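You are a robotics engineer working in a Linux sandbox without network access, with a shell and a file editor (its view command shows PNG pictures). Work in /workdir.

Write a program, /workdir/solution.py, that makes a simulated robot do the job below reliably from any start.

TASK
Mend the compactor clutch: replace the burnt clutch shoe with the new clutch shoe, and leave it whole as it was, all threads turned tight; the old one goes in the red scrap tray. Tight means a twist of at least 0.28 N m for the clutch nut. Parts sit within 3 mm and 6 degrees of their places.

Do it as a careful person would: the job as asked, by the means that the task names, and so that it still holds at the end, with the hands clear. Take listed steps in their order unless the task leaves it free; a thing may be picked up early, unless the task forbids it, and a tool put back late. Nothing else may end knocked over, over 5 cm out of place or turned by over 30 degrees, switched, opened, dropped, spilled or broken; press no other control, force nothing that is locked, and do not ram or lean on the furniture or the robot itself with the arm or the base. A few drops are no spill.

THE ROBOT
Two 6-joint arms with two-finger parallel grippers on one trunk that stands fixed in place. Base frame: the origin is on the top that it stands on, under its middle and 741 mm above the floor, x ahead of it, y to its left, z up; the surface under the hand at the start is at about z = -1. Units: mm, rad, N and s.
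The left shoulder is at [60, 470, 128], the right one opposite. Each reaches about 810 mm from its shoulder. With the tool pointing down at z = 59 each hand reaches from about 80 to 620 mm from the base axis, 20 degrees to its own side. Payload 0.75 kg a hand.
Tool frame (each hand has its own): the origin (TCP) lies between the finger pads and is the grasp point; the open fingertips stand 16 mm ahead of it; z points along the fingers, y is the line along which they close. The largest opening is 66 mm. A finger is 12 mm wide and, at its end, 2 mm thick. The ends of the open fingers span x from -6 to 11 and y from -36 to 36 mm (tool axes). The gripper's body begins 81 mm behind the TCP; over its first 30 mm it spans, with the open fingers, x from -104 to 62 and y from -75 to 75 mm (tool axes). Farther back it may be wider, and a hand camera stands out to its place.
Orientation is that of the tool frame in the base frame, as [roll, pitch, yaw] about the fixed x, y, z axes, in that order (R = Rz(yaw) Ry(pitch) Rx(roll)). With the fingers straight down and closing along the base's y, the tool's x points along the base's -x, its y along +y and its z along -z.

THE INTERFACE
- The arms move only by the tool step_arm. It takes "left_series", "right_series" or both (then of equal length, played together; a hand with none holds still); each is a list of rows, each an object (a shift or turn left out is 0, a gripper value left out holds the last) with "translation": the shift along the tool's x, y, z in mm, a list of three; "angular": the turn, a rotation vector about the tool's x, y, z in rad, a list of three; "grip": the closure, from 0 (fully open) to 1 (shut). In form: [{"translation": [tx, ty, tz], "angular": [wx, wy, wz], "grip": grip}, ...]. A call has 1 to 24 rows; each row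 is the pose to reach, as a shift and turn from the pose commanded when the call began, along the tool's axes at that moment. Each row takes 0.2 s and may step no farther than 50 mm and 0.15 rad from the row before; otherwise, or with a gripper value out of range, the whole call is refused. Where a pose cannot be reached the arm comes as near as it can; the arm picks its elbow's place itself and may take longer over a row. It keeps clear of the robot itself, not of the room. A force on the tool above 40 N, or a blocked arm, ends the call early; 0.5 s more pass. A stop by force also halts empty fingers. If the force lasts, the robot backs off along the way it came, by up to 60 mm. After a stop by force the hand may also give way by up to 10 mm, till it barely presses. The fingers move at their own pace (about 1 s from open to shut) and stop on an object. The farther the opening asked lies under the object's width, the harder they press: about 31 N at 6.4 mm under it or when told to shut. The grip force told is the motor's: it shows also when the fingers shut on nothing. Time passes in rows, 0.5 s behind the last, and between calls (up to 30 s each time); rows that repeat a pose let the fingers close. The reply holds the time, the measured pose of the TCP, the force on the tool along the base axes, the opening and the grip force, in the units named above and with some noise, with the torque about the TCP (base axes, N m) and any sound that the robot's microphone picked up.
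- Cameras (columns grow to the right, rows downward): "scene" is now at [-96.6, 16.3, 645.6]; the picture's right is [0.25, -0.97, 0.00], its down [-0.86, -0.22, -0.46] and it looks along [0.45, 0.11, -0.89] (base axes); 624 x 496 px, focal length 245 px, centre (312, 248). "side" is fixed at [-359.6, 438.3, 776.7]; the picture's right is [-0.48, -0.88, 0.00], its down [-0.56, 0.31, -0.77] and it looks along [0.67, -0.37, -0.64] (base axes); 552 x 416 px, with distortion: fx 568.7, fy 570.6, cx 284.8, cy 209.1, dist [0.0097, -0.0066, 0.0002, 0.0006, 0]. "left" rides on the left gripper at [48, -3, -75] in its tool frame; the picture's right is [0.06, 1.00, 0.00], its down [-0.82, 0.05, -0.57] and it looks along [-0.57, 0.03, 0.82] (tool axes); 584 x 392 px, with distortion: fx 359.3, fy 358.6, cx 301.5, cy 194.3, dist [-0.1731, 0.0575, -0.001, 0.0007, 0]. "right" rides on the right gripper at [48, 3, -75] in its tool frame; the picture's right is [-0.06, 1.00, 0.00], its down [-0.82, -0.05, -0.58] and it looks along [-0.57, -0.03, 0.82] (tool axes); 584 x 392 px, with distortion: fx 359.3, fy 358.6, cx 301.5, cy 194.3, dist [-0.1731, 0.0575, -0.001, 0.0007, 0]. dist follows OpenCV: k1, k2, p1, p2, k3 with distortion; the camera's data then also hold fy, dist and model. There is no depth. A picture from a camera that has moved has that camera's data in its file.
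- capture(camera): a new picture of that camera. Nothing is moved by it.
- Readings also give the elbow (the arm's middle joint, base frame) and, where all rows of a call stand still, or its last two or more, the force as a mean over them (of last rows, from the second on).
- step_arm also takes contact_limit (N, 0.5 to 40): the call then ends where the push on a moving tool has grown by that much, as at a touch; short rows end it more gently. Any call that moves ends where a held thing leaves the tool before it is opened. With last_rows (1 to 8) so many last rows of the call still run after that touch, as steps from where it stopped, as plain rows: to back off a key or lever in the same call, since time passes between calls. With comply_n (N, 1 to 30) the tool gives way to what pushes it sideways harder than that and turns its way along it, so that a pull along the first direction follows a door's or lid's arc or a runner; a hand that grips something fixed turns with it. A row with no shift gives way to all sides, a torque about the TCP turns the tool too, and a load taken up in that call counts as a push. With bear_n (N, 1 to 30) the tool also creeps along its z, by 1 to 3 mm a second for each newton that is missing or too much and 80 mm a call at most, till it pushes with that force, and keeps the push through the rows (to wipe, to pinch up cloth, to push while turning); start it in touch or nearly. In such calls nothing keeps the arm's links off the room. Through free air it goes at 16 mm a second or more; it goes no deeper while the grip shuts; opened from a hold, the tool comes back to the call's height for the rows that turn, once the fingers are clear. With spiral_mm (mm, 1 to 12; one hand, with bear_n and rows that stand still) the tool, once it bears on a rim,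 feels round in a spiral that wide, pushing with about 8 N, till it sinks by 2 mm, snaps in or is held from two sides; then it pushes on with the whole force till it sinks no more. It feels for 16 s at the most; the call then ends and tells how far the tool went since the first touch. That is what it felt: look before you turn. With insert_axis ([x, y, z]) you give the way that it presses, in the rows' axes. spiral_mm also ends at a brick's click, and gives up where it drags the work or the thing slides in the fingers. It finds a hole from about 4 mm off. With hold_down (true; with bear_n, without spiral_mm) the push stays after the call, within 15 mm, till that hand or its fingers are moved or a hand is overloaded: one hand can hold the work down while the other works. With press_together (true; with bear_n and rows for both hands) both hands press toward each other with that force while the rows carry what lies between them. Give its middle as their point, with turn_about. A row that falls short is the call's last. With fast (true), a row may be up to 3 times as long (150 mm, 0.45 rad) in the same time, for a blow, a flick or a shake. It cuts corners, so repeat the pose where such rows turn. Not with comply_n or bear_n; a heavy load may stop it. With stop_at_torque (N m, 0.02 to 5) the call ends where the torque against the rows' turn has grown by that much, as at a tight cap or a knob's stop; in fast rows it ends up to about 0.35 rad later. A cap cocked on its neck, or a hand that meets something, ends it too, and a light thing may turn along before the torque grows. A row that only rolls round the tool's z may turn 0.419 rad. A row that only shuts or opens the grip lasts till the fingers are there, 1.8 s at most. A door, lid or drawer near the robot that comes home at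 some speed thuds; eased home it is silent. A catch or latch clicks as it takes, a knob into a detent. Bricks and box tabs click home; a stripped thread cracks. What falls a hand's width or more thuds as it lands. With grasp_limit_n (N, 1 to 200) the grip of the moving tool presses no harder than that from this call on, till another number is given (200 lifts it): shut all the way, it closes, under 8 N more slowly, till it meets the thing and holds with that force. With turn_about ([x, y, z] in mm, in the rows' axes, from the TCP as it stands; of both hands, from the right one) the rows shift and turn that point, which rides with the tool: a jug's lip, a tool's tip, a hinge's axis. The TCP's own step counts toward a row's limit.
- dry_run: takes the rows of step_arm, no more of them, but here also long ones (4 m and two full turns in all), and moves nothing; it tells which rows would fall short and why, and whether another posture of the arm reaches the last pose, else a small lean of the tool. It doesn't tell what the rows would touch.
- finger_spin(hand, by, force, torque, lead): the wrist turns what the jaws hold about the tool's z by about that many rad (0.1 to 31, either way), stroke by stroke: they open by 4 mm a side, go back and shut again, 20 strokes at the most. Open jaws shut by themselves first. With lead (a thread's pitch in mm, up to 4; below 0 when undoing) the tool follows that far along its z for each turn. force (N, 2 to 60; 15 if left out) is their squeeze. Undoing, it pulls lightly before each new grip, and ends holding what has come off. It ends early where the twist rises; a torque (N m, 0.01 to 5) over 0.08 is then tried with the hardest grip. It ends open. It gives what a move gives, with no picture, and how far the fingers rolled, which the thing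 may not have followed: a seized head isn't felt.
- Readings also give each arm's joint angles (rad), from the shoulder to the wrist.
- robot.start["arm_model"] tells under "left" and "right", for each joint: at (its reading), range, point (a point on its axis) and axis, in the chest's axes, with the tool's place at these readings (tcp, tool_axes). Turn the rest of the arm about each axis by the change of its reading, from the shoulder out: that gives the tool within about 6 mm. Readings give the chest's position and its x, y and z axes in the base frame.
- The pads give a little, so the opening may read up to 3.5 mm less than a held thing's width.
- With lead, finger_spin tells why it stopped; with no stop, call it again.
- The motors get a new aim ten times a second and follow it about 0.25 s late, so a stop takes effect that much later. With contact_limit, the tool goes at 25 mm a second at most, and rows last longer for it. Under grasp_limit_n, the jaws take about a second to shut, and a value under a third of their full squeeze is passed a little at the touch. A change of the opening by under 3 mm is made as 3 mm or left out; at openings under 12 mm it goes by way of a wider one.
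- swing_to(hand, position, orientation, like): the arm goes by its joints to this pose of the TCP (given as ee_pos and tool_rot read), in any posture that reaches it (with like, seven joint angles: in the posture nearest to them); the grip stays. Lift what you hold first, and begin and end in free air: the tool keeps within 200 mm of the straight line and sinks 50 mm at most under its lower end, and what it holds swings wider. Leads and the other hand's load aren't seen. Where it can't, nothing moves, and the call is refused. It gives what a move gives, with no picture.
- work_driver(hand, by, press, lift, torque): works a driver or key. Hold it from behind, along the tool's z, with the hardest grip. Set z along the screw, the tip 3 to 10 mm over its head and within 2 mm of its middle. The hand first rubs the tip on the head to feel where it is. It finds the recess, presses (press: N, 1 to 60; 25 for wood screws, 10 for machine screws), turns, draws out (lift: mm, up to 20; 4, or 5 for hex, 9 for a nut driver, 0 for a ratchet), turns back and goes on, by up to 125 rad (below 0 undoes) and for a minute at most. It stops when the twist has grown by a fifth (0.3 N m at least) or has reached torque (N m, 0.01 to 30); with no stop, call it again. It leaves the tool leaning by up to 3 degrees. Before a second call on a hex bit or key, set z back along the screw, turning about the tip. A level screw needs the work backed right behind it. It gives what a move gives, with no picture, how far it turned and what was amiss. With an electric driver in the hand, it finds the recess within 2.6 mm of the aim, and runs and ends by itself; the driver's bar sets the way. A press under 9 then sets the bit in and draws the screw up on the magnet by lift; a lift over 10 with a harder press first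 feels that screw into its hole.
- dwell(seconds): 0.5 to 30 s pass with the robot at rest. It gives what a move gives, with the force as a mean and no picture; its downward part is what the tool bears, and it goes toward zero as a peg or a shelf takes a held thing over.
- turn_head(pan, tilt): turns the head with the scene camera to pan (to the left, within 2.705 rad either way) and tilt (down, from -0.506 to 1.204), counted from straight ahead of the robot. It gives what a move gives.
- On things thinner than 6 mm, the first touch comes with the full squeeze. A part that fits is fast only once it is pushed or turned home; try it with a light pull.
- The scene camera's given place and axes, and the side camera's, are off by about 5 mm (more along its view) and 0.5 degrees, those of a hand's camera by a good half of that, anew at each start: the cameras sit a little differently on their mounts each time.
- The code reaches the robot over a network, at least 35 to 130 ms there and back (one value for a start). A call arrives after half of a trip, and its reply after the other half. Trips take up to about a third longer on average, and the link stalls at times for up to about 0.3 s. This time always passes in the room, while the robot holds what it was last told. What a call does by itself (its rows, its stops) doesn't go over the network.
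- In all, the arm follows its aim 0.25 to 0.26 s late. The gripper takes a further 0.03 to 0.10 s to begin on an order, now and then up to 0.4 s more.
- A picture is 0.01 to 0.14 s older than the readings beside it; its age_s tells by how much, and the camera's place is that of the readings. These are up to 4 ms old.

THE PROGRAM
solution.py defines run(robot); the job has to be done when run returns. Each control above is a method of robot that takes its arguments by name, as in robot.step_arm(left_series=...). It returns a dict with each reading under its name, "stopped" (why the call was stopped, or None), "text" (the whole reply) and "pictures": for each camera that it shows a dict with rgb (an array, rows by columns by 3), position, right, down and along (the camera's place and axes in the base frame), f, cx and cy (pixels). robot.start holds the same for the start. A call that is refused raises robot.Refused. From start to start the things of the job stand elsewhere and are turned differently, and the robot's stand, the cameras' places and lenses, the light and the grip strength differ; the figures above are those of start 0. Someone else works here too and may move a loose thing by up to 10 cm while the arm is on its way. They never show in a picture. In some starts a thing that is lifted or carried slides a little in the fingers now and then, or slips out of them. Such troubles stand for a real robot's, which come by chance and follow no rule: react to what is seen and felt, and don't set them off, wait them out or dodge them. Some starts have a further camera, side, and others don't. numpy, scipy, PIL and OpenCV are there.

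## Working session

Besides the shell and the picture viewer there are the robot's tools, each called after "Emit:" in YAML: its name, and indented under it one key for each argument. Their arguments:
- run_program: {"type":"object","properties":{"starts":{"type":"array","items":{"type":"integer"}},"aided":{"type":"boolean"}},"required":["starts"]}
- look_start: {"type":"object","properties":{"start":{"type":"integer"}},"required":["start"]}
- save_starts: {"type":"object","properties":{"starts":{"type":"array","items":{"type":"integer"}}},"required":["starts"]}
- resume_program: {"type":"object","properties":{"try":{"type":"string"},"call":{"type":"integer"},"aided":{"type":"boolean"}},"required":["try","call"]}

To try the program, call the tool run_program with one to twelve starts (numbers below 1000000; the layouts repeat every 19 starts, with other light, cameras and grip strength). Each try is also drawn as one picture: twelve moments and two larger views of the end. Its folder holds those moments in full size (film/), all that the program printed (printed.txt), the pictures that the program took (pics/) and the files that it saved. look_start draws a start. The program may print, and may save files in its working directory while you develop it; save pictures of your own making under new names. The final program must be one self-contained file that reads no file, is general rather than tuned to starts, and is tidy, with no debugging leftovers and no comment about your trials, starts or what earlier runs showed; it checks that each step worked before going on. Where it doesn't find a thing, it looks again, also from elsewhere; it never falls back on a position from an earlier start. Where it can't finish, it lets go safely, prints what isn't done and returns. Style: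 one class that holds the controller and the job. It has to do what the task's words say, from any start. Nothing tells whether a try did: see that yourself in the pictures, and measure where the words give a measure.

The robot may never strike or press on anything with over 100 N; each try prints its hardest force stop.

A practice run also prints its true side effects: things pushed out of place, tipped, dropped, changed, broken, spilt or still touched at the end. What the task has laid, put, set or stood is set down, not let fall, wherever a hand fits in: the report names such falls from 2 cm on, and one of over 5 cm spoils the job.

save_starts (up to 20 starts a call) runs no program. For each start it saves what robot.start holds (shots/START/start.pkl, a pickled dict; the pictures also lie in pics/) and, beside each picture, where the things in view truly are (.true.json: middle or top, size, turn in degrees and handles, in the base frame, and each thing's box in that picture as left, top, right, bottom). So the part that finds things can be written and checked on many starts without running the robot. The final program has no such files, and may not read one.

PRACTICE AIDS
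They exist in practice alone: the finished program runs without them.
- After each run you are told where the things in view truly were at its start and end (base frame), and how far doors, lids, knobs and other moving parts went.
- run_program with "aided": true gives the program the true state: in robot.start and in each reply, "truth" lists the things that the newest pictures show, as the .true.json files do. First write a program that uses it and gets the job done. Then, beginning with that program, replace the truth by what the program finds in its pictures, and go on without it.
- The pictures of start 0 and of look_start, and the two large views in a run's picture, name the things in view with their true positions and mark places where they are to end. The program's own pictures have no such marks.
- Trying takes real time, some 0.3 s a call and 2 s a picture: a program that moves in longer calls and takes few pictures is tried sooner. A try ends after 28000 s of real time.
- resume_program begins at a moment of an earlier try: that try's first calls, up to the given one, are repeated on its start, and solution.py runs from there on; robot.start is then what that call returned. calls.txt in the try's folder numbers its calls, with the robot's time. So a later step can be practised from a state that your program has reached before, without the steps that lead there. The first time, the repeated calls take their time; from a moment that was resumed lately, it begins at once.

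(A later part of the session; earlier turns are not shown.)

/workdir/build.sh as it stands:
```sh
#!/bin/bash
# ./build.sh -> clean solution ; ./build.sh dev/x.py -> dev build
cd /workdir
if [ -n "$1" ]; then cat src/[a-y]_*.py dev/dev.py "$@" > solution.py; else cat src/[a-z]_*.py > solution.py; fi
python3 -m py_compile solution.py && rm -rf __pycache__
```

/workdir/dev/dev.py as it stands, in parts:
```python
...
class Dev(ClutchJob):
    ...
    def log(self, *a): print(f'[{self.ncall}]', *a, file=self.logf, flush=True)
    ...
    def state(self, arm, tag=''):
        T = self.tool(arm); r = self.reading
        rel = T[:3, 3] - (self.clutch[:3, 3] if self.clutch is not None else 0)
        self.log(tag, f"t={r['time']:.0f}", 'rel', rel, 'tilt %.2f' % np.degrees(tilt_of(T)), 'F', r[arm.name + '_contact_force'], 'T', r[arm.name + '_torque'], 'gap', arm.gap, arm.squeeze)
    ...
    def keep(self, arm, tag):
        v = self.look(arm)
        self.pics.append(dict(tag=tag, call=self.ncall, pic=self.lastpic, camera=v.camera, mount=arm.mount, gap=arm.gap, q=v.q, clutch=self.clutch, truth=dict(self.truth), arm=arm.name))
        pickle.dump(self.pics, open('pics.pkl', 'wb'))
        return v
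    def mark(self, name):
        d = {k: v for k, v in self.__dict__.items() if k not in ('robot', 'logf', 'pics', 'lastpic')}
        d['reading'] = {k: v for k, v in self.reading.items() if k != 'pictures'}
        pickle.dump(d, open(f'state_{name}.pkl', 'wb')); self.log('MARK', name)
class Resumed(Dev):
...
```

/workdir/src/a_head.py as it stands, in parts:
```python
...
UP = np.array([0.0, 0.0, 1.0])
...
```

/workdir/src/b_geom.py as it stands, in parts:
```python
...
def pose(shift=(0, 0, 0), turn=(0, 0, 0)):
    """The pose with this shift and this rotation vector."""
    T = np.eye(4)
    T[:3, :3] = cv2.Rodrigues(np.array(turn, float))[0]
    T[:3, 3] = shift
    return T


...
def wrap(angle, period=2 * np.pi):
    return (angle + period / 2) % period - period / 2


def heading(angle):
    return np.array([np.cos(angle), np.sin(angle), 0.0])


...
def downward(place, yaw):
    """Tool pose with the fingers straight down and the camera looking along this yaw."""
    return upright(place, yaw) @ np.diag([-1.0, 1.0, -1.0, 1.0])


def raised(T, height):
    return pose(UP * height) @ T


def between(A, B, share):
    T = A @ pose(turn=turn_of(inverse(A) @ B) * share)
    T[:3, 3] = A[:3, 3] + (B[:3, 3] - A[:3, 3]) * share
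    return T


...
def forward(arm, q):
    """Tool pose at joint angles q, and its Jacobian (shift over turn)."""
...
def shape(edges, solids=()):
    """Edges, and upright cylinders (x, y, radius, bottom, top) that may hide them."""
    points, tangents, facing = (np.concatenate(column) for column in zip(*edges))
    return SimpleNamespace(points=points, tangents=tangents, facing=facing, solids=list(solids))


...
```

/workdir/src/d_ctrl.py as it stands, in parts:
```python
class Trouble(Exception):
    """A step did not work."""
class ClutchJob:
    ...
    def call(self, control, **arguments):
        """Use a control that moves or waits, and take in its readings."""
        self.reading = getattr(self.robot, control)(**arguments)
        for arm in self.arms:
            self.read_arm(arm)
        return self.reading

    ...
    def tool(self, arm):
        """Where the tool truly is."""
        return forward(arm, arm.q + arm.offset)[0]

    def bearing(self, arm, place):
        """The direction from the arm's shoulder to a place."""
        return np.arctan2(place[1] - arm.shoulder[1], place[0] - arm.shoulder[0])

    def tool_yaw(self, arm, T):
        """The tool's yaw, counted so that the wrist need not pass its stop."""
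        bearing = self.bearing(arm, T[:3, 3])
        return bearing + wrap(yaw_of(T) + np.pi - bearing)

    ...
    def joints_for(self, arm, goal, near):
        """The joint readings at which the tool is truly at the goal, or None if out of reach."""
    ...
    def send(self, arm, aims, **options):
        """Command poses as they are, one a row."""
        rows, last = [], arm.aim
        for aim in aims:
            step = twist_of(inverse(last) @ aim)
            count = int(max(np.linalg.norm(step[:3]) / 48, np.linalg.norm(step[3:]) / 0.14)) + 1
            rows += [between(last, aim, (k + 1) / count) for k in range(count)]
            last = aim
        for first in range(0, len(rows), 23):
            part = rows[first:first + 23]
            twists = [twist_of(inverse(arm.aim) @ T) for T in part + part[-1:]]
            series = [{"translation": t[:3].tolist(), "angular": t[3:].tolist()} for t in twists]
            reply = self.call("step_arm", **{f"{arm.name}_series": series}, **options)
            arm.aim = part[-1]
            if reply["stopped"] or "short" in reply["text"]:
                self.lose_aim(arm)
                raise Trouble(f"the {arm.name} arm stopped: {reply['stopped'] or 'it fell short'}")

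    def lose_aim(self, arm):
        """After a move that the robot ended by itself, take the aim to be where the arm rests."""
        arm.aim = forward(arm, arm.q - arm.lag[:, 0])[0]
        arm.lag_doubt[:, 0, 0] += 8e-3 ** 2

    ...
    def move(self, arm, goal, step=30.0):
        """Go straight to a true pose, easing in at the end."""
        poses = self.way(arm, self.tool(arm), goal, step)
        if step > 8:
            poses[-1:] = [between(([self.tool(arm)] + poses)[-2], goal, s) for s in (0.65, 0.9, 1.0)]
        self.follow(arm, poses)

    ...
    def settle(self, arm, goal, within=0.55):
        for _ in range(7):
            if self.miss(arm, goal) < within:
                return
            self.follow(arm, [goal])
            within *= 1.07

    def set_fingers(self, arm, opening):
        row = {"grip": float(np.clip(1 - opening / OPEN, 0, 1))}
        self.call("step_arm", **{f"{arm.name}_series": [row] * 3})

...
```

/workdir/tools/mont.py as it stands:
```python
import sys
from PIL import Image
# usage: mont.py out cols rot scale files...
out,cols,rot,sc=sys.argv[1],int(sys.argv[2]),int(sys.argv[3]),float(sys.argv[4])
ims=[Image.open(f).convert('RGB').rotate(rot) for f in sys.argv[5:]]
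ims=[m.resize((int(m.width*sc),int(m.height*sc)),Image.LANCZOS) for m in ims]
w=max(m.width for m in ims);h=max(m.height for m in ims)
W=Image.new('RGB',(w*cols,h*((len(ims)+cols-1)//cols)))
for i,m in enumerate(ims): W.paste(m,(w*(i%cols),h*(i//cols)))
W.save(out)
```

```bash
cd /workdir && cat runs/010_start1/log.txt; python3 tools/mont.py view/a.png 3 180 1.0 $(ls runs/010_start1/pics/*_right.png | tail -4) 
```

```text
[33]   !! finger_spin None fingers rolled: -14.835 strokes: 6
[33] spun t=114 rel [ -1.44  -0.7  136.89] tilt 0.19 F [0.6, 0.4, 0.3] T [-0.01, -0.02, 0.01] gap 29.2 0.0
[34] {'name': 'clutch nut', 'centre': [325.0, -87.0, 116.0], 'size': [19.0, 22.0, 10.0], 'yaw': 52.0, 'tilt': 0, 'foot_top_z': [111.0, 121.0]} [ 0.94  0.4   1.36  0.05  1.42 -2.62]
[35]   !! finger_spin None fingers rolled: -15.708 strokes: 6
[35] spun t=189 rel [  0.87  -0.24 135.97] tilt 0.66 F [-1.0, -1.1, 0.5] T [0.05, 0.0, 0.04] gap 29.2 0.1
[36] {'name': 'clutch nut', 'centre': [325.0, -87.0, 120.0], 'size': [19.0, 22.0, 10.0], 'yaw': -130.0, 'tilt': 0, 'foot_top_z': [116.0, 125.0]} [ 0.93  0.41  1.34  0.05  1.44 -2.59]
[37]   !! finger_spin the grip shut on nothing heard: thud fingers rolled: -9.425 strokes: 4 stopped: the grip shut on nothing
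[37] spun t=247 rel [  1.92   0.64 134.92] tilt 0.23 F [1.7, 1.7, 0.5] T [-0.03, -0.02, 0.03] gap 11.3 25.2
[38] {'name': 'clutch nut', 'centre': [435.0, -126.0, -5.0], 'size': [19.0, 22.0, 10.0], 'yaw': -107.0, 'tilt': 0, 'foot_top_z': [-10.0, 0.0]} [0.93 0.41 1.35 0.06 1.42 0.58]
[38] MARK off
[39] lifted t=250 rel [  1.41   0.84 137.65] tilt 1.92 F [5.1, 8.0, -37.4] T [0.37, -0.15, -0.05] gap 11.5 25.0
[40] {'name': 'clutch nut', 'centre': [435.0, -126.0, -5.0], 'size': [19.0, 22.0, 10.0], 'yaw': -107.0, 'tilt': 0, 'foot_top_z': [-10.0, 0.0]}
[40] MARK lifted
[41]   !! swing_to stopped (right hand): the force on the tool passed its limit at 40 N (the readings are from after the stop); the commanded pose is now the measured one stops so far: 1, the hardest at 40 N stopped (right hand): the force on the tool passed its limit at 40 N (the readings are from after the stop); the commanded pose is now the measured one
[41] swung t=251 rel [ -1.44  -1.19 138.58] tilt 2.59 F [-1.8, -1.7, -3.3] T [0.02, 0.04, 0.27] gap 11.3 24.7
[41] [ -0.52 157.69 -35.28   3.72 -77.31 139.49] [ 16.06  23.18 -61.42]
[42]   !! swing_to stopped (right hand): the force on the tool passed its limit at 45 N (the readings are from after the stop); the commanded pose is now the measured one stops so far: 2, the hardest at 45 N stopped (right hand): the force on the tool passed its limit at 45 N (the readings are from after the stop); the commanded pose is now the measured one
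[42] swung t=252 rel [ -5.21  -6.41 140.42] tilt 1.18 F [-0.9, -2.1, -1.2] T [-0.04, 0.01, 0.03] gap 0.0 17.6
[42] [   0.3   220.55 -123.69    1.82  -76.26   92.23] [ 29.8   42.32 -59.58]
[43]   !! swing_to None stops so far: 2, the hardest at 45 N
[43] swung t=253 rel [-50.74 -72.01 189.39] tilt 1.30 F [1.6, 1.8, 0.0] T [0.05, 0.0, -0.01] gap 0.0 17.6
[43] [-3.65 25.74  2.85  2.97 -6.03  5.35] [  1.76   1.09 -10.61]
```

View /workdir/view/a.png

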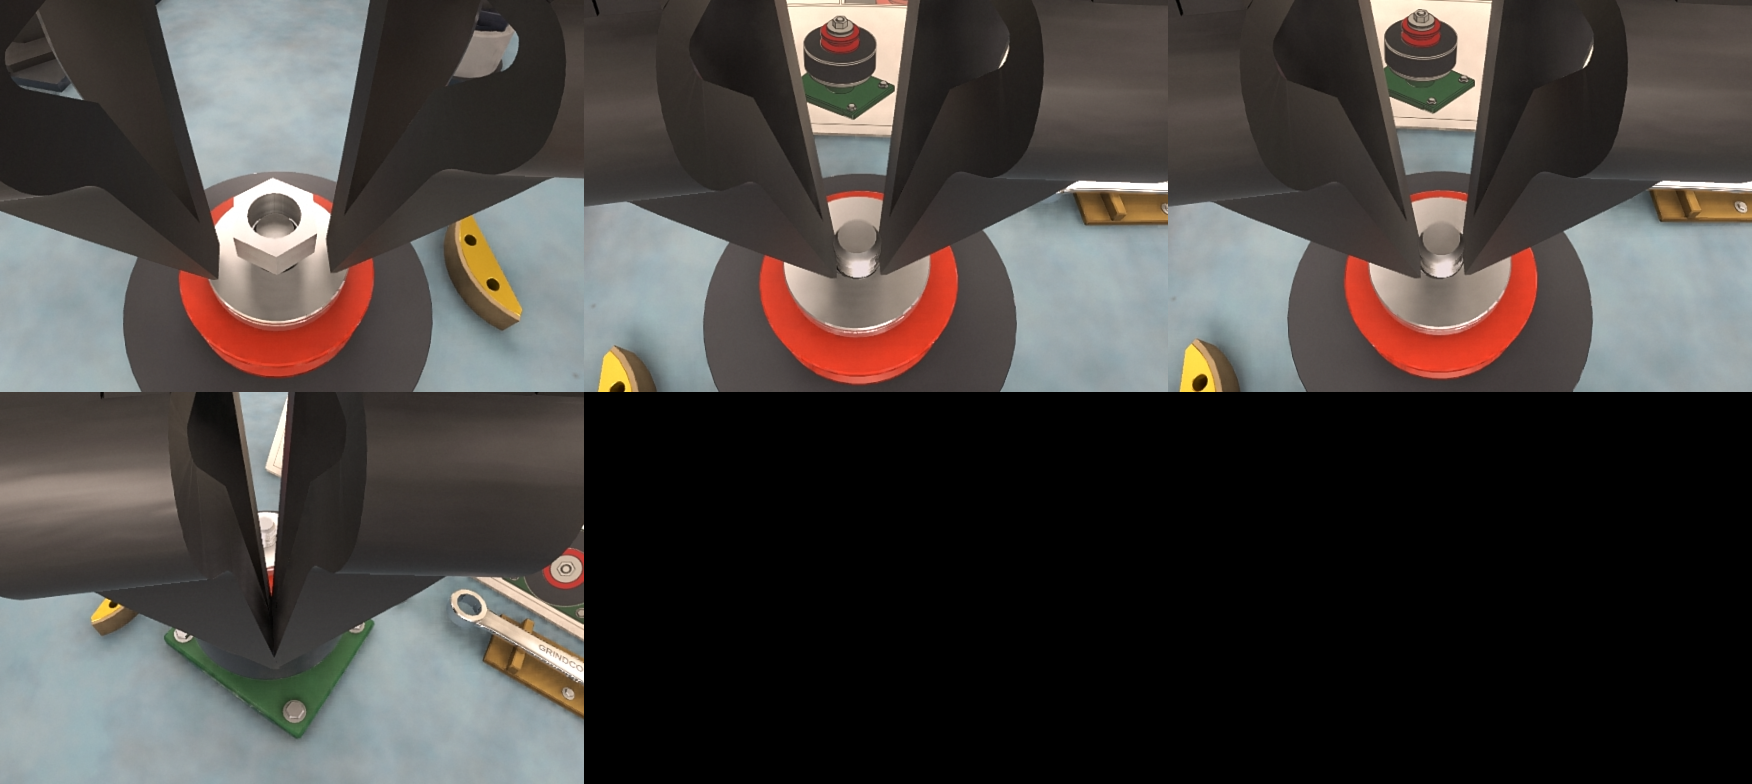

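```bash
cd /workdir
python3 - <<'EOF'
import re
s=open('/workdir/src/d_ctrl.py').read()
s=s.replace('''    def set_fingers(self, arm, opening):''','''    def lean(self, arm, goal, step=2.5):
        """Aim at a true pose with no allowance for friction, so that the arm pulls towards it like a spring."""
        q = self.joints_for(arm, goal, arm.q)
        if q is None:
            raise Trouble(f"the {arm.name} arm cannot reach {np.round(goal[:3, 3])}")
        aim = forward(arm, q - arm.lag[:, 0])[0]
        count = int(np.linalg.norm(aim[:3, 3] - arm.aim[:3, 3]) / step) + 1
        self.send(arm, [between(arm.aim, aim, (k + 1) / count) for k in range(count)])

    def roll(self, arm, angle, rise=0.0, step=0.4, **options):
        """Turn the wrist alone, clockwise as seen from above."""
        count = int(abs(angle) / step) + 1
        shares = [(k + 1) / count for k in range(count)] + [1.0]
        series = [{"translation": [0, 0, -rise * s], "angular": [0, 0, angle * s]} for s in shares]
        self.call("step_arm", **{f"{arm.name}_series": series}, **options)
        arm.aim = arm.aim @ pose((0, 0, -rise), (0, 0, angle))

    def set_fingers(self, arm, opening):''')
open('/workdir/src/d_ctrl.py','w').write(s)
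EOF
cat > dev/x3.py <<'EOF'
def run(robot):
    j=Resumed(robot,'/workdir/runs/009_start1/state_atnut.pkl')
    a=j.arms[1]; C=j.clutch[:3,3]; br=j.bearing(a,C)
    yaw=j.tool_yaw(a,j.tool(a)); yaw0=br-2.4+wrap(yaw-(br-2.4),np.pi/3)
    j.roll(a,yaw-yaw0); yaw=yaw0; z=117.2
    for k in range(9):
        g=downward(C+[0,0,z+17.3-min(1,.5*k)],yaw); j.settle(a,g,.8); j.state(a,'at')
        j.set_fingers(a,0); j.state(a,'shut')
        T=j.tool(a); j.lean(a,raised(T,6)); j.state(a,'pull')
        ang=yaw-(br+2.618); rise=-ang/2/np.pi*1.75
        j.roll(a,ang,rise); z+=rise; j.state(a,'rolled'); j.keep(a,'rolled'); j.log(z,j.truth.get('clutch nut'))
        if j.tool(a)[2,3]-T[2,3]>rise+3: break
        j.lean(a,j.tool(a))
        j.set_fingers(a,32); j.mark(f'stroke{k}')
        j.roll(a,5*np.pi/3); yaw=br+2.618-5*np.pi/3
    j.mark('off')
    T=j.tool(a); j.move(a,raised(T,20),4); j.state(a,'lifted'); j.keep(a,'lifted'); j.log(j.truth.get('clutch nut'))
    j.mark('lifted')
EOF
./build.sh dev/x3.py
```

```text
(no output)
```

Emit:
resume_program:
  try: "runs/009_start1"
  call: 32
  aided: true

```text
start 1: the program ran to its end; ended at 154 s after 64 calls; force stops 0; side effects: cc nut is still touched; picture: runs/011_start1/film.png
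truly, at the start (base frame, mm): clutch shoe middle [252.0, 15.0, 0.0], turned -62.0 degrees; clutch drum middle [325.0, -87.0, 69.0], turned -75.0 degrees; belt sheave middle [325.0, -87.0, 87.0], turned -75.0 degrees; cup washer middle [325.0, -87.0, 103.0], turned -75.0 degrees; clutch nut middle [325.0, -87.0, 112.0], turned -75.0 degrees; red scrap tray top [325.0, 224.0, -6.0], turned -71.0 degrees; scrap tray middle [325.0, 224.0, 8.0], turned -71.0 degrees; leaflet middle [591.0, -103.0, 123.0], turned -77.0 degrees; spanner middle [485.0, -277.0, 9.0], turned -75.0 degrees
truly, at the end (base frame, mm): clutch shoe middle [252.0, 15.0, 0.0], turned -62.0 degrees; clutch drum middle [325.0, -87.0, 69.0], turned -75.0 degrees; belt sheave middle [325.0, -87.0, 87.0], turned -75.0 degrees; cup washer middle [325.0, -87.0, 103.0], turned -75.0 degrees; clutch nut middle [325.0, -88.0, 150.0], turned 173.0 degrees; red scrap tray top [325.0, 224.0, -6.0], turned -71.0 degrees; leaflet middle [591.0, -103.0, 123.0], turned -77.0 degrees; spanner middle [485.0, -277.0, 9.0], turned -75.0 degrees; scrap tray middle [325.0, 224.0, 8.0], turned -71.0 degrees
```

```bash
cd /workdir && cut -c1-170 runs/011_start1/log.txt; python3 tools/mont.py view/a.png 3 180 1.0 $(ls runs/011_start1/pics/*_right.png | tail -3) 
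```

```text
[35] at t=51 rel [  0.1    0.27 133.38] tilt 0.25 F [2.7, 1.9, 0.2] T [-0.02, -0.05, -0.01] gap 34.0 0.1
[36] shut t=52 rel [ -0.     0.16 133.38] tilt 0.26 F [2.4, 1.8, 1.2] T [0.04, 0.07, 0.07] gap 18.3 24.9
[37] pull t=54 rel [ -0.     0.16 133.38] tilt 0.26 F [1.7, 4.6, -7.9] T [0.12, -0.07, 0.05] gap 18.3 25.4
[38] rolled t=57 rel [ -0.27  -0.24 134.83] tilt 0.13 F [0.8, 2.1, -2.1] T [0.01, -0.12, -0.08] gap 18.3 25.3
[39] 118.70784107169072 {'name': 'clutch nut', 'centre': [325.0, -87.0, 113.0], 'size': [19.0, 22.0, 10.0], 'yaw': -128.0, 'tilt': 0, 'foot_top_z': [109.0, 118.0]}
[41] MARK stroke0
[43] at t=64 rel [ -0.16  -0.13 135.23] tilt 0.22 F [-0.6, -0.9, -0.4] T [0.0, -0.01, -0.01] gap 32.1 0.2
[44] shut t=66 rel [  0.24  -0.12 135.16] tilt 0.24 F [-0.7, -1.1, -0.7] T [0.05, 0.01, -0.05] gap 18.1 25.2
[45] pull t=67 rel [  0.24  -0.12 135.26] tilt 0.24 F [1.6, 2.9, -9.5] T [0.15, 0.01, 0.01] gap 18.1 24.9
[46] rolled t=71 rel [ -0.02   0.   137.1 ] tilt 0.75 F [1.3, 1.6, -1.4] T [0.1, -0.09, -0.04] gap 18.3 24.8
[47] 120.16617440502405 {'name': 'clutch nut', 'centre': [325.0, -87.0, 115.0], 'size': [19.0, 22.0, 10.0], 'yaw': 173.0, 'tilt': 0, 'foot_top_z': [110.0, 120.0]}
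[49] MARK stroke1
[51] at t=78 rel [  0.23   0.68 136.24] tilt 0.03 F [1.4, 2.6, 0.2] T [-0.02, 0.03, -0.02] gap 32.1 0.1
[52] shut t=80 rel [  0.24   0.69 136.24] tilt 0.09 F [2.2, 3.1, -0.2] T [0.01, -0.04, -0.05] gap 18.1 25.0
[53] pull t=81 rel [  0.24   0.69 136.33] tilt 0.15 F [1.7, 3.8, -11.0] T [0.15, -0.09, 0.0] gap 18.1 25.0
[54] rolled t=84 rel [  0.77   0.48 137.97] tilt 0.47 F [1.7, 2.7, -1.2] T [-0.06, -0.06, -0.02] gap 18.1 24.9
[55] 121.62450773835738 {'name': 'clutch nut', 'centre': [325.0, -87.0, 116.0], 'size': [19.0, 22.0, 10.0], 'yaw': 113.0, 'tilt': 0, 'foot_top_z': [112.0, 121.0]}
[57] MARK stroke2
[60] at t=93 rel [  0.66  -0.31 138.17] tilt 0.14 F [1.7, 2.0, 0.6] T [0.02, 0.03, 0.01] gap 32.1 0.1
[61] shut t=94 rel [  0.07  -0.62 138.15] tilt 0.13 F [1.8, 1.8, -0.7] T [-0.02, -0.01, -0.02] gap 18.1 24.7
[62] pull t=95 rel [  0.07  -0.62 138.15] tilt 0.13 F [1.1, 2.4, -4.3] T [0.08, -0.1, -0.01] gap 18.1 24.6
[63] rolled t=99 rel [ -0.51  -0.1  139.9 ] tilt 0.33 F [0.7, 2.1, -4.9] T [0.17, -0.05, -0.03] gap 18.1 25.1
[64] 123.08284107169071 {'name': 'clutch nut', 'centre': [325.0, -87.0, 118.0], 'size': [19.0, 22.0, 10.0], 'yaw': 53.0, 'tilt': 0, 'foot_top_z': [113.0, 123.0]}
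[66] MARK stroke3
[68] at t=106 rel [ -0.03   0.4  139.64] tilt 0.05 F [2.0, 3.1, -0.7] T [0.02, 0.04, 0.04] gap 32.1 0.1
[69] shut t=108 rel [  0.07   0.4  139.45] tilt 0.10 F [2.9, 1.8, -0.6] T [-0.06, 0.01, 0.03] gap 18.1 24.9
[70] pull t=109 rel [  0.08   0.4  139.63] tilt 0.17 F [1.3, 2.7, -11.3] T [0.15, -0.07, -0.02] gap 18.1 25.1
[71] rolled t=112 rel [  0.3    0.31 141.41] tilt 0.28 F [2.4, 2.8, -8.8] T [0.12, -0.1, -0.06] gap 18.1 25.0
[72] 124.54117440502404 {'name': 'clutch nut', 'centre': [325.0, -87.0, 119.0], 'size': [19.0, 22.0, 10.0], 'yaw': -7.0, 'tilt': 0, 'foot_top_z': [114.0, 124.0]}
[74] MARK stroke4
[75] at t=119 rel [  0.2    0.61 141.4 ] tilt 0.27 F [1.6, 2.1, 0.5] T [0.01, 0.05, 0.01] gap 32.1 0.0
[76] shut t=120 rel [  0.2    0.41 141.4 ] tilt 0.36 F [0.6, 1.2, -0.3] T [0.02, -0.02, 0.01] gap 18.1 24.6
[77] pull t=122 rel [  0.21   0.4  141.47] tilt 0.46 F [2.2, 2.4, -11.5] T [0.09, -0.12, 0.03] gap 18.1 25.3
[78] rolled t=125 rel [  0.34   0.32 143.15] tilt 0.74 F [0.8, 4.1, -8.4] T [0.04, -0.14, -0.07] gap 18.1 24.9
[79] 125.99950773835737 {'name': 'clutch nut', 'centre': [325.0, -87.0, 121.0], 'size': [19.0, 22.0, 10.0], 'yaw': -67.0, 'tilt': 0, 'foot_top_z': [116.0, 126.0]}
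[81] MARK stroke5
[83] at t=133 rel [ -0.19   0.   142.1 ] tilt 0.24 F [1.6, 3.7, -0.4] T [0.04, 0.04, -0.05] gap 32.1 0.1
[84] shut t=134 rel [  0.3    0.01 142.04] tilt 0.08 F [0.7, 2.6, 0.2] T [0.01, 0.05, 0.01] gap 18.3 25.3
[85] pull t=136 rel [  0.31   0.02 142.14] tilt 0.13 F [2.5, 3.5, -5.1] T [0.04, -0.14, -0.06] gap 18.3 25.4
[86] rolled t=139 rel [  0.13   0.02 143.72] tilt 0.13 F [1.7, 2.7, -5.0] T [0.03, -0.14, -0.05] gap 18.3 25.1
[87] 127.4578410716907 {'name': 'clutch nut', 'centre': [325.0, -87.0, 122.0], 'size': [19.0, 22.0, 10.0], 'yaw': -127.0, 'tilt': 0, 'foot_top_z': [117.0, 127.0]}
[89] MARK stroke6
[90] at t=146 rel [ -0.39   0.4  143.27] tilt 0.27 F [0.9, 1.6, -1.3] T [0.0, -0.03, 0.04] gap 32.1 0.0
[91] shut t=147 rel [  0.13  -0.59 143.2 ] tilt 0.37 F [-0.1, 0.5, -0.2] T [0.02, -0.03, 0.07] gap 18.3 25.1
[92] pull t=148 rel [  0.13  -0.59 143.3 ] tilt 0.37 F [2.2, 3.6, -7.4] T [0.1, -0.08, 0.01] gap 18.3 24.6
[93] rolled t=152 rel [ -0.1   -1.16 148.36] tilt 0.77 F [-0.3, -0.3, -0.6] T [0.01, -0.04, -0.01] gap 18.3 25.0
[94] 128.91617440502404 {'name': 'clutch nut', 'centre': [326.0, -88.0, 127.0], 'size': [19.0, 22.0, 10.0], 'yaw': 173.0, 'tilt': 1, 'foot_top_z': [122.0, 132.0]}
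[94] MARK off
[95] lifted t=154 rel [ -0.3   -2.11 170.03] tilt 0.87 F [-1.1, -0.8, 0.1] T [0.05, 0.0, -0.01] gap 18.3 25.0
[96] {'name': 'clutch nut', 'centre': [325.0, -88.0, 149.0], 'size': [19.0, 22.0, 10.0], 'yaw': 173.0, 'tilt': 1, 'foot_top_z': [144.0, 154.0]}
[96] MARK lifted
```

View /workdir/view/a.png

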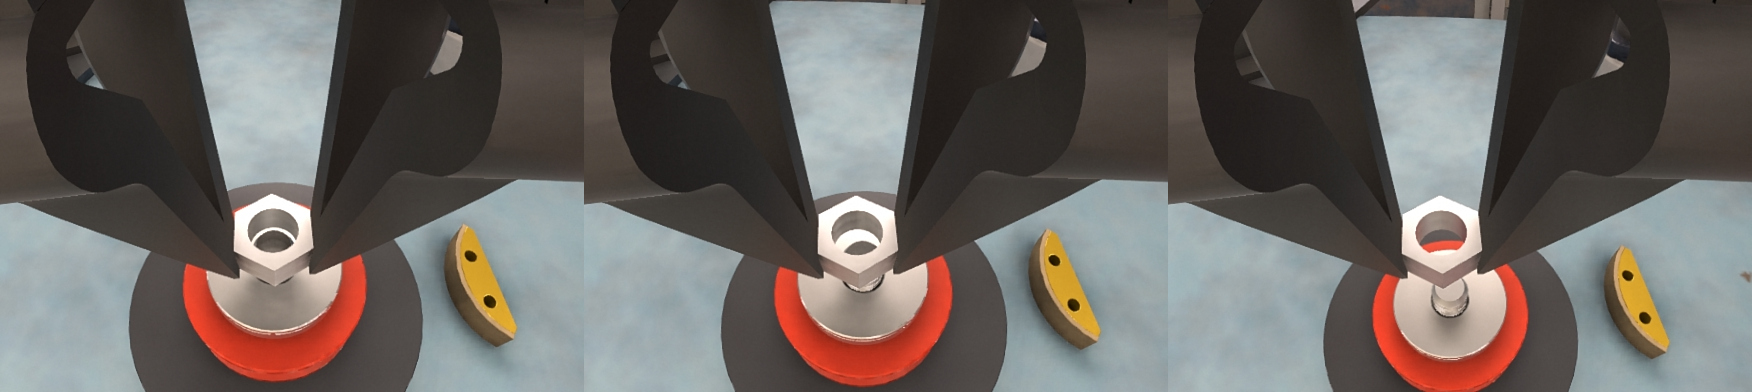

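```bash
cd /workdir
cat > dev/xl.py <<'EOF'
PAD=3.0
def gp(place,tip,yaw): return downward(np.array([place[0],place[1],0])+heading(yaw)*PAD+UP*(tip+16),yaw)
def go(j,a,g,over):
    T=j.tool(a)
    if T[2,3]<over-3: j.move(a,raised(T,over-T[2,3]),10)
    j.move(a,raised(g,max(over,g[2,3])-g[2,3]))
def take(j,a,place,tip,yaw,opening,lift,tag):
    g=gp(place,tip,yaw); go(j,a,g,j.clutch[2,3]+165); j.set_fingers(a,opening)
    j.move(a,raised(g,18),10); j.settle(a,raised(g,18)); j.move(a,g,3); j.settle(a,g,.8); j.state(a,tag+' at'); j.keep(a,tag+'_at')
    j.set_fingers(a,0); j.state(a,'shut'); j.keep(a,tag+'_shut'); T=j.tool(a)
    j.move(a,raised(T,lift),3); j.state(a,'lifted'); j.keep(a,tag+'_held')
def put(j,a,place,tip,yaw,opening,over,tag):
    g=gp(place,tip,yaw); go(j,a,g,over); j.keep(a,tag+'_over')
    j.move(a,raised(g,10),10); j.settle(a,raised(g,10),1.0); j.move(a,g,3); j.lean(a,raised(g,-3)); j.state(a,tag+' down')
    j.set_fingers(a,opening); j.state(a,'open'); j.move(a,raised(g,25),5); j.keep(a,tag+'_put')
def views(j,a,place,z,tag,spec=((0,60,70),(-1.2,70,60),(1.2,70,60))):
    br=j.bearing(a,place); j.set_fingers(a,66)
    for dy,back,up in spec:
        g=downward(np.array([place[0],place[1],z+up])-heading(br+dy)*back,br+dy)
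        j.move(a,g); j.keep(a,tag)
def truth(j,*names):
    for n,o in j.truth.items():
        if any(k in n for k in names): j.log('   TRUE',n,o['centre'],o['size'],o['yaw'],o['tilt'])
EOF
cat > dev/x3.py <<'EOF'
def run(robot):
    j=Resumed(robot,'/workdir/runs/011_start1/state_lifted.pkl')
    a=j.arms[1]; C=j.clutch[:3,3]; br=j.bearing(a,C); z0=C[2]
    P=np.array([170,-120,z0]); put(j,a,P,z0+1,j.bearing(a,P),34,z0+180,'nut'); views(j,a,P,z0,'nut_table'); truth(j,'nut')
    go(j,a,gp(C,z0+150,br),z0+170); views(j,a,C,z0+100,'washer_on')
    take(j,a,C,z0+110.5,br,54,40,'washer'); truth(j,'washer','sheave')
    P=np.array([180,-200,z0]); put(j,a,P,z0+1.5,j.bearing(a,P),54,z0+180,'washer'); views(j,a,P,z0,'washer_table'); truth(j,'washer')
    go(j,a,gp(C,z0+150,br),z0+170); views(j,a,C,z0+100,'sheave_on')
    take(j,a,C,z0+99,br,66,55,'sheave'); truth(j,'sheave','drum')
    P=np.array([270,-300,z0]); put(j,a,P,z0+13,j.bearing(a,P),66,z0+180,'sheave'); views(j,a,P,z0+10,'sheave_table'); truth(j,'sheave')
    go(j,a,gp(C,z0+150,br),z0+170); views(j,a,C,z0+100,'drum_on')
    j.mark('drum')
EOF
./build.sh dev/xl.py dev/x3.py
```

```text
(no output)
```

Emit:
resume_program:
  try: "runs/011_start1"
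  call: 96
  aided: true

```text
start 1: the program crashed; ended at 165 s after 5 calls; force stops 0; side effects: none; picture: runs/012_start1/film.png
truly, at the start (base frame, mm): clutch shoe middle [252.0, 15.0, 0.0], turned -62.0 degrees; clutch drum middle [325.0, -87.0, 69.0], turned -75.0 degrees; belt sheave middle [325.0, -87.0, 87.0], turned -75.0 degrees; cup washer middle [325.0, -87.0, 103.0], turned -75.0 degrees; clutch nut middle [325.0, -87.0, 112.0], turned -75.0 degrees; red scrap tray top [325.0, 224.0, -6.0], turned -71.0 degrees; scrap tray middle [325.0, 224.0, 8.0], turned -71.0 degrees; leaflet middle [591.0, -103.0, 123.0], turned -77.0 degrees; spanner middle [485.0, -277.0, 9.0], turned -75.0 degrees
truly, at the end (base frame, mm): clutch shoe middle [252.0, 15.0, 0.0], turned -62.0 degrees; clutch drum middle [325.0, -87.0, 69.0], turned -75.0 degrees; belt sheave middle [325.0, -87.0, 87.0], turned -75.0 degrees; cup washer middle [325.0, -87.0, 103.0], turned -75.0 degrees; clutch nut middle [163.0, -94.0, -5.0], turned 63.0 degrees; red scrap tray top [325.0, 224.0, -6.0], turned -71.0 degrees; scrap tray middle [325.0, 224.0, 8.0], turned -71.0 degrees; spanner middle [485.0, -277.0, 9.0], turned -75.0 degrees; leaflet middle [591.0, -103.0, 123.0], turned -77.0 degrees
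Traceback (most recent call last):
  File "solution.py", line 708, in run
    P=np.array([170,-120,z0]); put(j,a,P,z0+1,j.bearing(a,P),34,z0+180,'nut'); views(j,a,P,z0,'nut_table'); truth(j,'nut')
                               ~~~^^^^^^^^^^^^^^^^^^^^^^^^^^^^^^^^^^^^^^^^^^^
  File "solution.py", line 695, in put
    j.move(a,raised(g,10),10); j.settle(a,raised(g,10),1.0); j.move(a,g,3); j.lean(a,raised(g,-3)); j.state(a,tag+' down')
    ~~~~~~^^^^^^^^^^^^^^^^^^^
  File "solution.py", line 511, in move
    self.follow(arm, poses)
    ~~~~~~~~~~~^^^^^^^^^^^^
  File "solution.py", line 465, in follow
    self.send(arm, [forward(arm, aim)[0] for aim in aims[first:first + 22]])
    ~~~~~~~~~^^^^^^^^^^^^^^^^^^^^^^^^^^^^^^^^^^^^^^^^^^^^^^^^^^^^^^^^^^^^^^^
  File "solution.py", line 485, in send
    raise Trouble(f"the {arm.name} arm stopped: {reply['stopped'] or 'it fell short'}")
<run_path>.Trouble: the right arm stopped: stopped in row 13 (right hand): the held thing left the tool; the commanded pose is now the measured one
```

```bash
cd /workdir && cut -c1-400 runs/012_start1/log.txt; tail -7 runs/012_start1/calls.txt; python3 tools/mont.py view/a.png 3 180 1.0 $(ls runs/012_start1/pics/*_right.png | tail -2) 
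```

```text
[101]   !! step_arm stopped in row 13 (right hand): the held thing left the tool; the commanded pose is now the measured one stopped in row 13 (right hand): the held thing left the tool; the commanded pose is now the measured one
95 154.0 s step_arm
96 154.0 s capture
97 155.4 s step_arm
98 160.6 s step_arm
99 162.2 s step_arm
100 162.2 s capture
101 165.2 s step_arm
```

View /workdir/view/a.png

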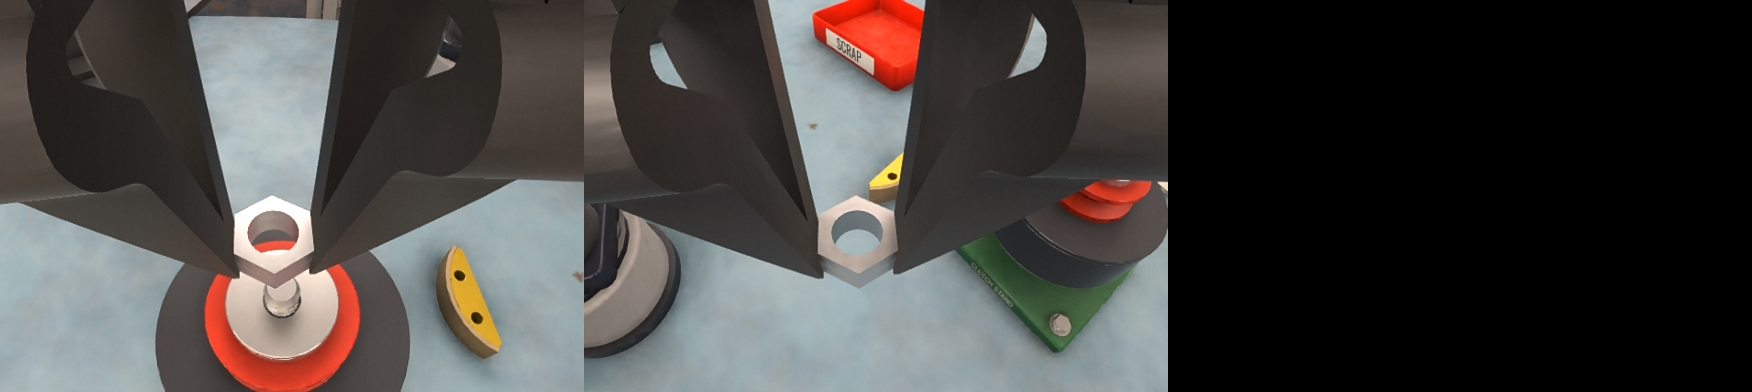

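```bash
cd /workdir && ls runs/012_start1/film; cat > dev/x4.py <<'EOF'
def run(robot):
    j=Resumed(robot,'/workdir/runs/011_start1/state_lifted.pkl')
    a=j.arms[1]; C=j.clutch[:3,3]; br=j.bearing(a,C); z0=C[2]
    P=np.array([170,-120,z0]); g=gp(P,z0+1,j.bearing(a,P)); go(j,a,g,z0+180); j.state(a)
    try:
        for z in range(160,0,-20):
            j.move(a,raised(g,z),10); j.state(a); j.keep(a,'x'); truth(j,'nut')
    except Trouble as e: j.log(e); j.state(a)
    j.keep(a,'x'); truth(j,'nut')
EOF
./build.sh dev/xl.py dev/x4.py
```

```text
00_47s.png
01_59s.png
02_64s.png
03_77s.png
04_84s.png
05_99s.png
06_105s.png
07_119s.png
08_125s.png
09_140s.png
10_149s.png
11_165s.png
```

Emit:
resume_program:
  try: "runs/011_start1"
  call: 96
  aided: true

```text
start 1: the program ran to its end; ended at 167 s after 9 calls; force stops 0; side effects: none; picture: runs/013_start1/film.png
truly, at the start (base frame, mm): clutch shoe middle [252.0, 15.0, 0.0], turned -62.0 degrees; clutch drum middle [325.0, -87.0, 69.0], turned -75.0 degrees; belt sheave middle [325.0, -87.0, 87.0], turned -75.0 degrees; cup washer middle [325.0, -87.0, 103.0], turned -75.0 degrees; clutch nut middle [325.0, -87.0, 112.0], turned -75.0 degrees; red scrap tray top [325.0, 224.0, -6.0], turned -71.0 degrees; scrap tray middle [325.0, 224.0, 8.0], turned -71.0 degrees; leaflet middle [591.0, -103.0, 123.0], turned -77.0 degrees; spanner middle [485.0, -277.0, 9.0], turned -75.0 degrees
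truly, at the end (base frame, mm): clutch shoe middle [252.0, 15.0, 0.0], turned -62.0 degrees; clutch drum middle [325.0, -87.0, 69.0], turned -75.0 degrees; belt sheave middle [325.0, -87.0, 87.0], turned -75.0 degrees; cup washer middle [325.0, -87.0, 103.0], turned -75.0 degrees; clutch nut middle [166.0, -114.0, -1.0], turned -88.0 degrees; red scrap tray top [325.0, 224.0, -6.0], turned -71.0 degrees; scrap tray middle [325.0, 224.0, 8.0], turned -71.0 degrees; spanner middle [485.0, -277.0, 9.0], turned -75.0 degrees; leaflet middle [591.0, -103.0, 123.0], turned -77.0 degrees
```

```bash
cd /workdir && cut -c1-200 runs/013_start1/log.txt; tail -10 runs/013_start1/calls.txt; python3 tools/mont.py view/a.png 3 180 1.0 $(ls runs/013_start1/pics/*_right.png | tail -3) 
```

```text
[99]  t=162 rel [-161.87  -27.49  181.45] tilt 0.51 F [1.8, 2.7, 0.1] T [-0.01, -0.01, 0.05] gap 18.3 24.6
[100]  t=164 rel [-162.1   -27.75  175.79] tilt 0.16 F [-0.3, 0.6, 1.6] T [-0.01, 0.02, 0.0] gap 18.3 25.5
[101]    TRUE clutch nut [163.0, -116.0, 154.0] [19.0, 22.0, 10.0] 41.0 0
[102]  t=165 rel [-162.    -27.43  155.9 ] tilt 0.20 F [-0.2, -0.4, 1.2] T [-0.02, -0.01, -0.03] gap 18.1 24.4
[103]    TRUE clutch nut [163.0, -115.0, 134.0] [19.0, 22.0, 10.0] 42.0 0
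[104]   !! step_arm stopped in row 5 (right hand): the held thing left the tool; the commanded pose is now the measured one heard: thud stopped in row 5 (right hand): the held thing left the tool; the
[104] the right arm stopped: stopped in row 5 (right hand): the held thing left the tool; the commanded pose is now the measured one
[104]  t=167 rel [-162.04  -26.6   136.4 ] tilt 0.19 F [0.5, 0.0, 1.2] T [0.0, -0.02, 0.04] gap 0.0 18.7
[105]    TRUE clutch nut [166.0, -115.0, -1.0] [19.0, 22.0, 10.0] -89.0 171
96 154.0 s capture
97 155.4 s step_arm
98 160.6 s step_arm
99 162.1 s step_arm
100 163.5 s step_arm
101 163.6 s capture
102 165.2 s step_arm
103 165.2 s capture
104 166.6 s step_arm
105 166.7 s capture
```

View /workdir/view/a.png

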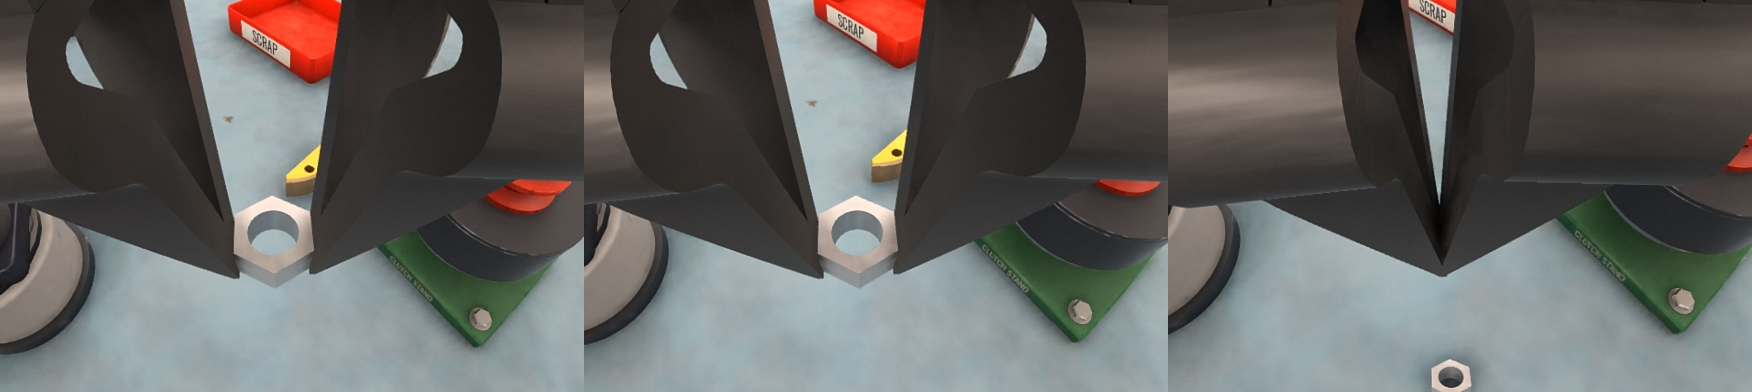

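```bash
cd /workdir
python3 - <<'EOF'
s=open('/workdir/src/d_ctrl.py').read()
s=s.replace('''            if reply["stopped"] or "short" in reply["text"]:
                self.lose_aim(arm)
''','''            if reply["stopped"] or "short" in reply["text"]:
                arm.aim = forward(arm, arm.q)[0]
''')
open('/workdir/src/d_ctrl.py','w').write(s)
s=open('/workdir/dev/x3.py').read()
s=s.replace('''    P=np.array([170,-120,z0]); put(j,a,P,z0+1,j.bearing(a,P),34,z0+180,'nut'); views''','''    P=np.array([170,-120,z0])
    try: put(j,a,P,z0+1,j.bearing(a,P),34,z0+180,'nut')
    except Trouble as e: j.log(e)
    views''')
open('/workdir/dev/x3.py','w').write(s)
EOF
./build.sh dev/xl.py dev/x3.py
```

```text
(no output)
```

Emit:
resume_program:
  try: "runs/011_start1"
  call: 96
  aided: true

```text
start 1: the program ran to its end; ended at 350 s after 111 calls; force stops 0; side effects: none; picture: runs/014_start1/film.png
truly, at the start (base frame, mm): clutch shoe middle [252.0, 15.0, 0.0], turned -62.0 degrees; clutch drum middle [325.0, -87.0, 69.0], turned -75.0 degrees; belt sheave middle [325.0, -87.0, 87.0], turned -75.0 degrees; cup washer middle [325.0, -87.0, 103.0], turned -75.0 degrees; clutch nut middle [325.0, -87.0, 112.0], turned -75.0 degrees; red scrap tray top [325.0, 224.0, -6.0], turned -71.0 degrees; scrap tray middle [325.0, 224.0, 8.0], turned -71.0 degrees; leaflet middle [591.0, -103.0, 123.0], turned -77.0 degrees; spanner middle [485.0, -277.0, 9.0], turned -75.0 degrees
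truly, at the end (base frame, mm): clutch shoe middle [252.0, 15.0, 0.0], turned -62.0 degrees; clutch drum middle [325.0, -87.0, 69.0], turned -75.0 degrees; belt sheave middle [265.0, -297.0, 1.0], turned -91.0 degrees; cup washer middle [173.0, -197.0, -6.0], turned -63.0 degrees; clutch nut middle [165.0, -114.0, -5.0], turned 41.0 degrees; red scrap tray top [325.0, 224.0, -6.0], turned -71.0 degrees; spanner middle [485.0, -277.0, 9.0], turned -75.0 degrees; leaflet middle [591.0, -103.0, 123.0], turned -77.0 degrees; scrap tray middle [325.0, 224.0, 8.0], turned -71.0 degrees
```

```bash
cd /workdir && cut -c1-150 runs/014_start1/log.txt; cat > tools/pm.py <<'EOF'
import sys,pickle,cv2,numpy as np
# pm.py run cols scale tagsubstr... [crop=x0,y0,x1,y1] -> view/a.png (rotated 180)
run,cols,sc=sys.argv[1],int(sys.argv[2]),float(sys.argv[3]); tags=[t for t in sys.argv[4:] if '=' not in t]
crop=[list(map(int,t[5:].split(','))) for t in sys.argv[4:] if t.startswith('crop=')]
P=pickle.load(open(f'/workdir/runs/{run}/pics.pkl','rb')); ims=[]
for i,p in enumerate(P):
    if not tags or any(t==str(i) or (not t.isdigit() and t in p['tag']) for t in tags):
        im=np.ascontiguousarray(p['pic']['rgb'][::-1,::-1,::-1]).astype(np.uint8)
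        if crop: x0,y0,x1,y1=crop[0]; im=im[y0:y1,x0:x1]
        im=cv2.resize(im,None,fx=sc,fy=sc,interpolation=cv2.INTER_CUBIC)
        cv2.putText(im,f"{i} {p['tag']}",(4,16),0,.55,(0,255,0),2); ims.append(im)
h,w=ims[0].shape[:2]; W=np.zeros((h*((len(ims)+cols-1)//cols),w*cols,3),np.uint8)
for k,im in enumerate(ims): W[h*(k//cols):h*(k//cols)+h,w*(k%cols):w*(k%cols)+w]=im
cv2.imwrite('/workdir/view/a.png',W)
EOF
python3 tools/pm.py 014_start1 6 0.8 crop=100,60,480,392
```

```text
[103] nut down t=169 rel [-160.99  -26.69   17.42] tilt 0.32 F [0.7, -1.3, 8.1] T [-0.1, 0.08, 0.03] gap 18.1 24.8
[104] open t=171 rel [-155.14  -28.71   17.45] tilt 0.41 F [3.3, -1.8, 5.5] T [-0.06, 0.09, 0.02] gap 33.4 0.1
[114]    TRUE clutch nut [165.0, -114.0, -5.0] [19.0, 22.0, 10.0] 41.0 0
[131] washer at t=221 rel [  1.71   2.86 127.35] tilt 0.24 F [-0.2, 1.0, 0.5] T [0.01, 0.06, 0.0] gap 54.0 0.1
[133] shut t=222 rel [  2.11   2.75 127.25] tilt 0.24 F [-0.3, 0.8, 3.5] T [-0.02, 0.07, -0.02] gap 39.3 25.1
[135] lifted t=226 rel [  1.7    1.99 164.15] tilt 0.28 F [1.0, -0.2, -1.5] T [0.05, 0.02, -0.01] gap 39.3 25.2
[136]    TRUE belt sheave [325.0, -87.0, 87.0] [58.0, 58.0, 22.0] -75.0 0
[136]    TRUE cup washer [325.0, -88.0, 140.0] [40.0, 40.0, 8.0] -75.0 0
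[143] washer down t=238 rel [-152.08 -107.28   19.07] tilt 0.20 F [-3.6, -4.7, 12.7] T [-0.04, 0.02, 0.0] gap 39.3 25.3
[144] open t=241 rel [-151.71 -106.58   18.98] tilt 0.42 F [0.5, 0.1, 0.2] T [-0.01, 0.02, 0.0] gap 54.2 0.1
[154]    TRUE cup washer [173.0, -197.0, -6.0] [40.0, 40.0, 8.0] -63.0 0
[175] sheave at t=294 rel [  1.78   2.98 114.42] tilt 0.10 F [2.3, 3.0, -0.5] T [-0.04, -0.02, -0.04] gap 65.9 0.1
[177] shut t=296 rel [  1.79   2.47 114.4 ] tilt 0.27 F [1.0, 2.4, 0.0] T [0.04, -0.04, 0.02] gap 57.1 24.7
[179] lifted t=300 rel [  1.33   1.6  165.39] tilt 0.87 F [0.1, -0.2, -4.2] T [0.01, -0.01, 0.03] gap 57.1 25.3
[180]    TRUE clutch drum [325.0, -87.0, 69.0] [109.0, 109.0, 60.0] -75.0 0
[180]    TRUE belt sheave [324.0, -88.0, 138.0] [58.0, 58.0, 22.0] -75.0 0
[186] sheave down t=312 rel [ -59.52 -208.44   28.75] tilt 0.15 F [-0.6, -0.2, 4.5] T [-0.17, -0.09, -0.03] gap 57.1 24.6
[187] open t=314 rel [ -59.99 -209.18   28.83] tilt 0.26 F [-0.8, 0.2, 0.1] T [0.01, -0.06, 0.02] gap 65.9 0.0
[197]    TRUE belt sheave [265.0, -297.0, 1.0] [58.0, 58.0, 22.0] -91.0 0
[207] MARK drum
```

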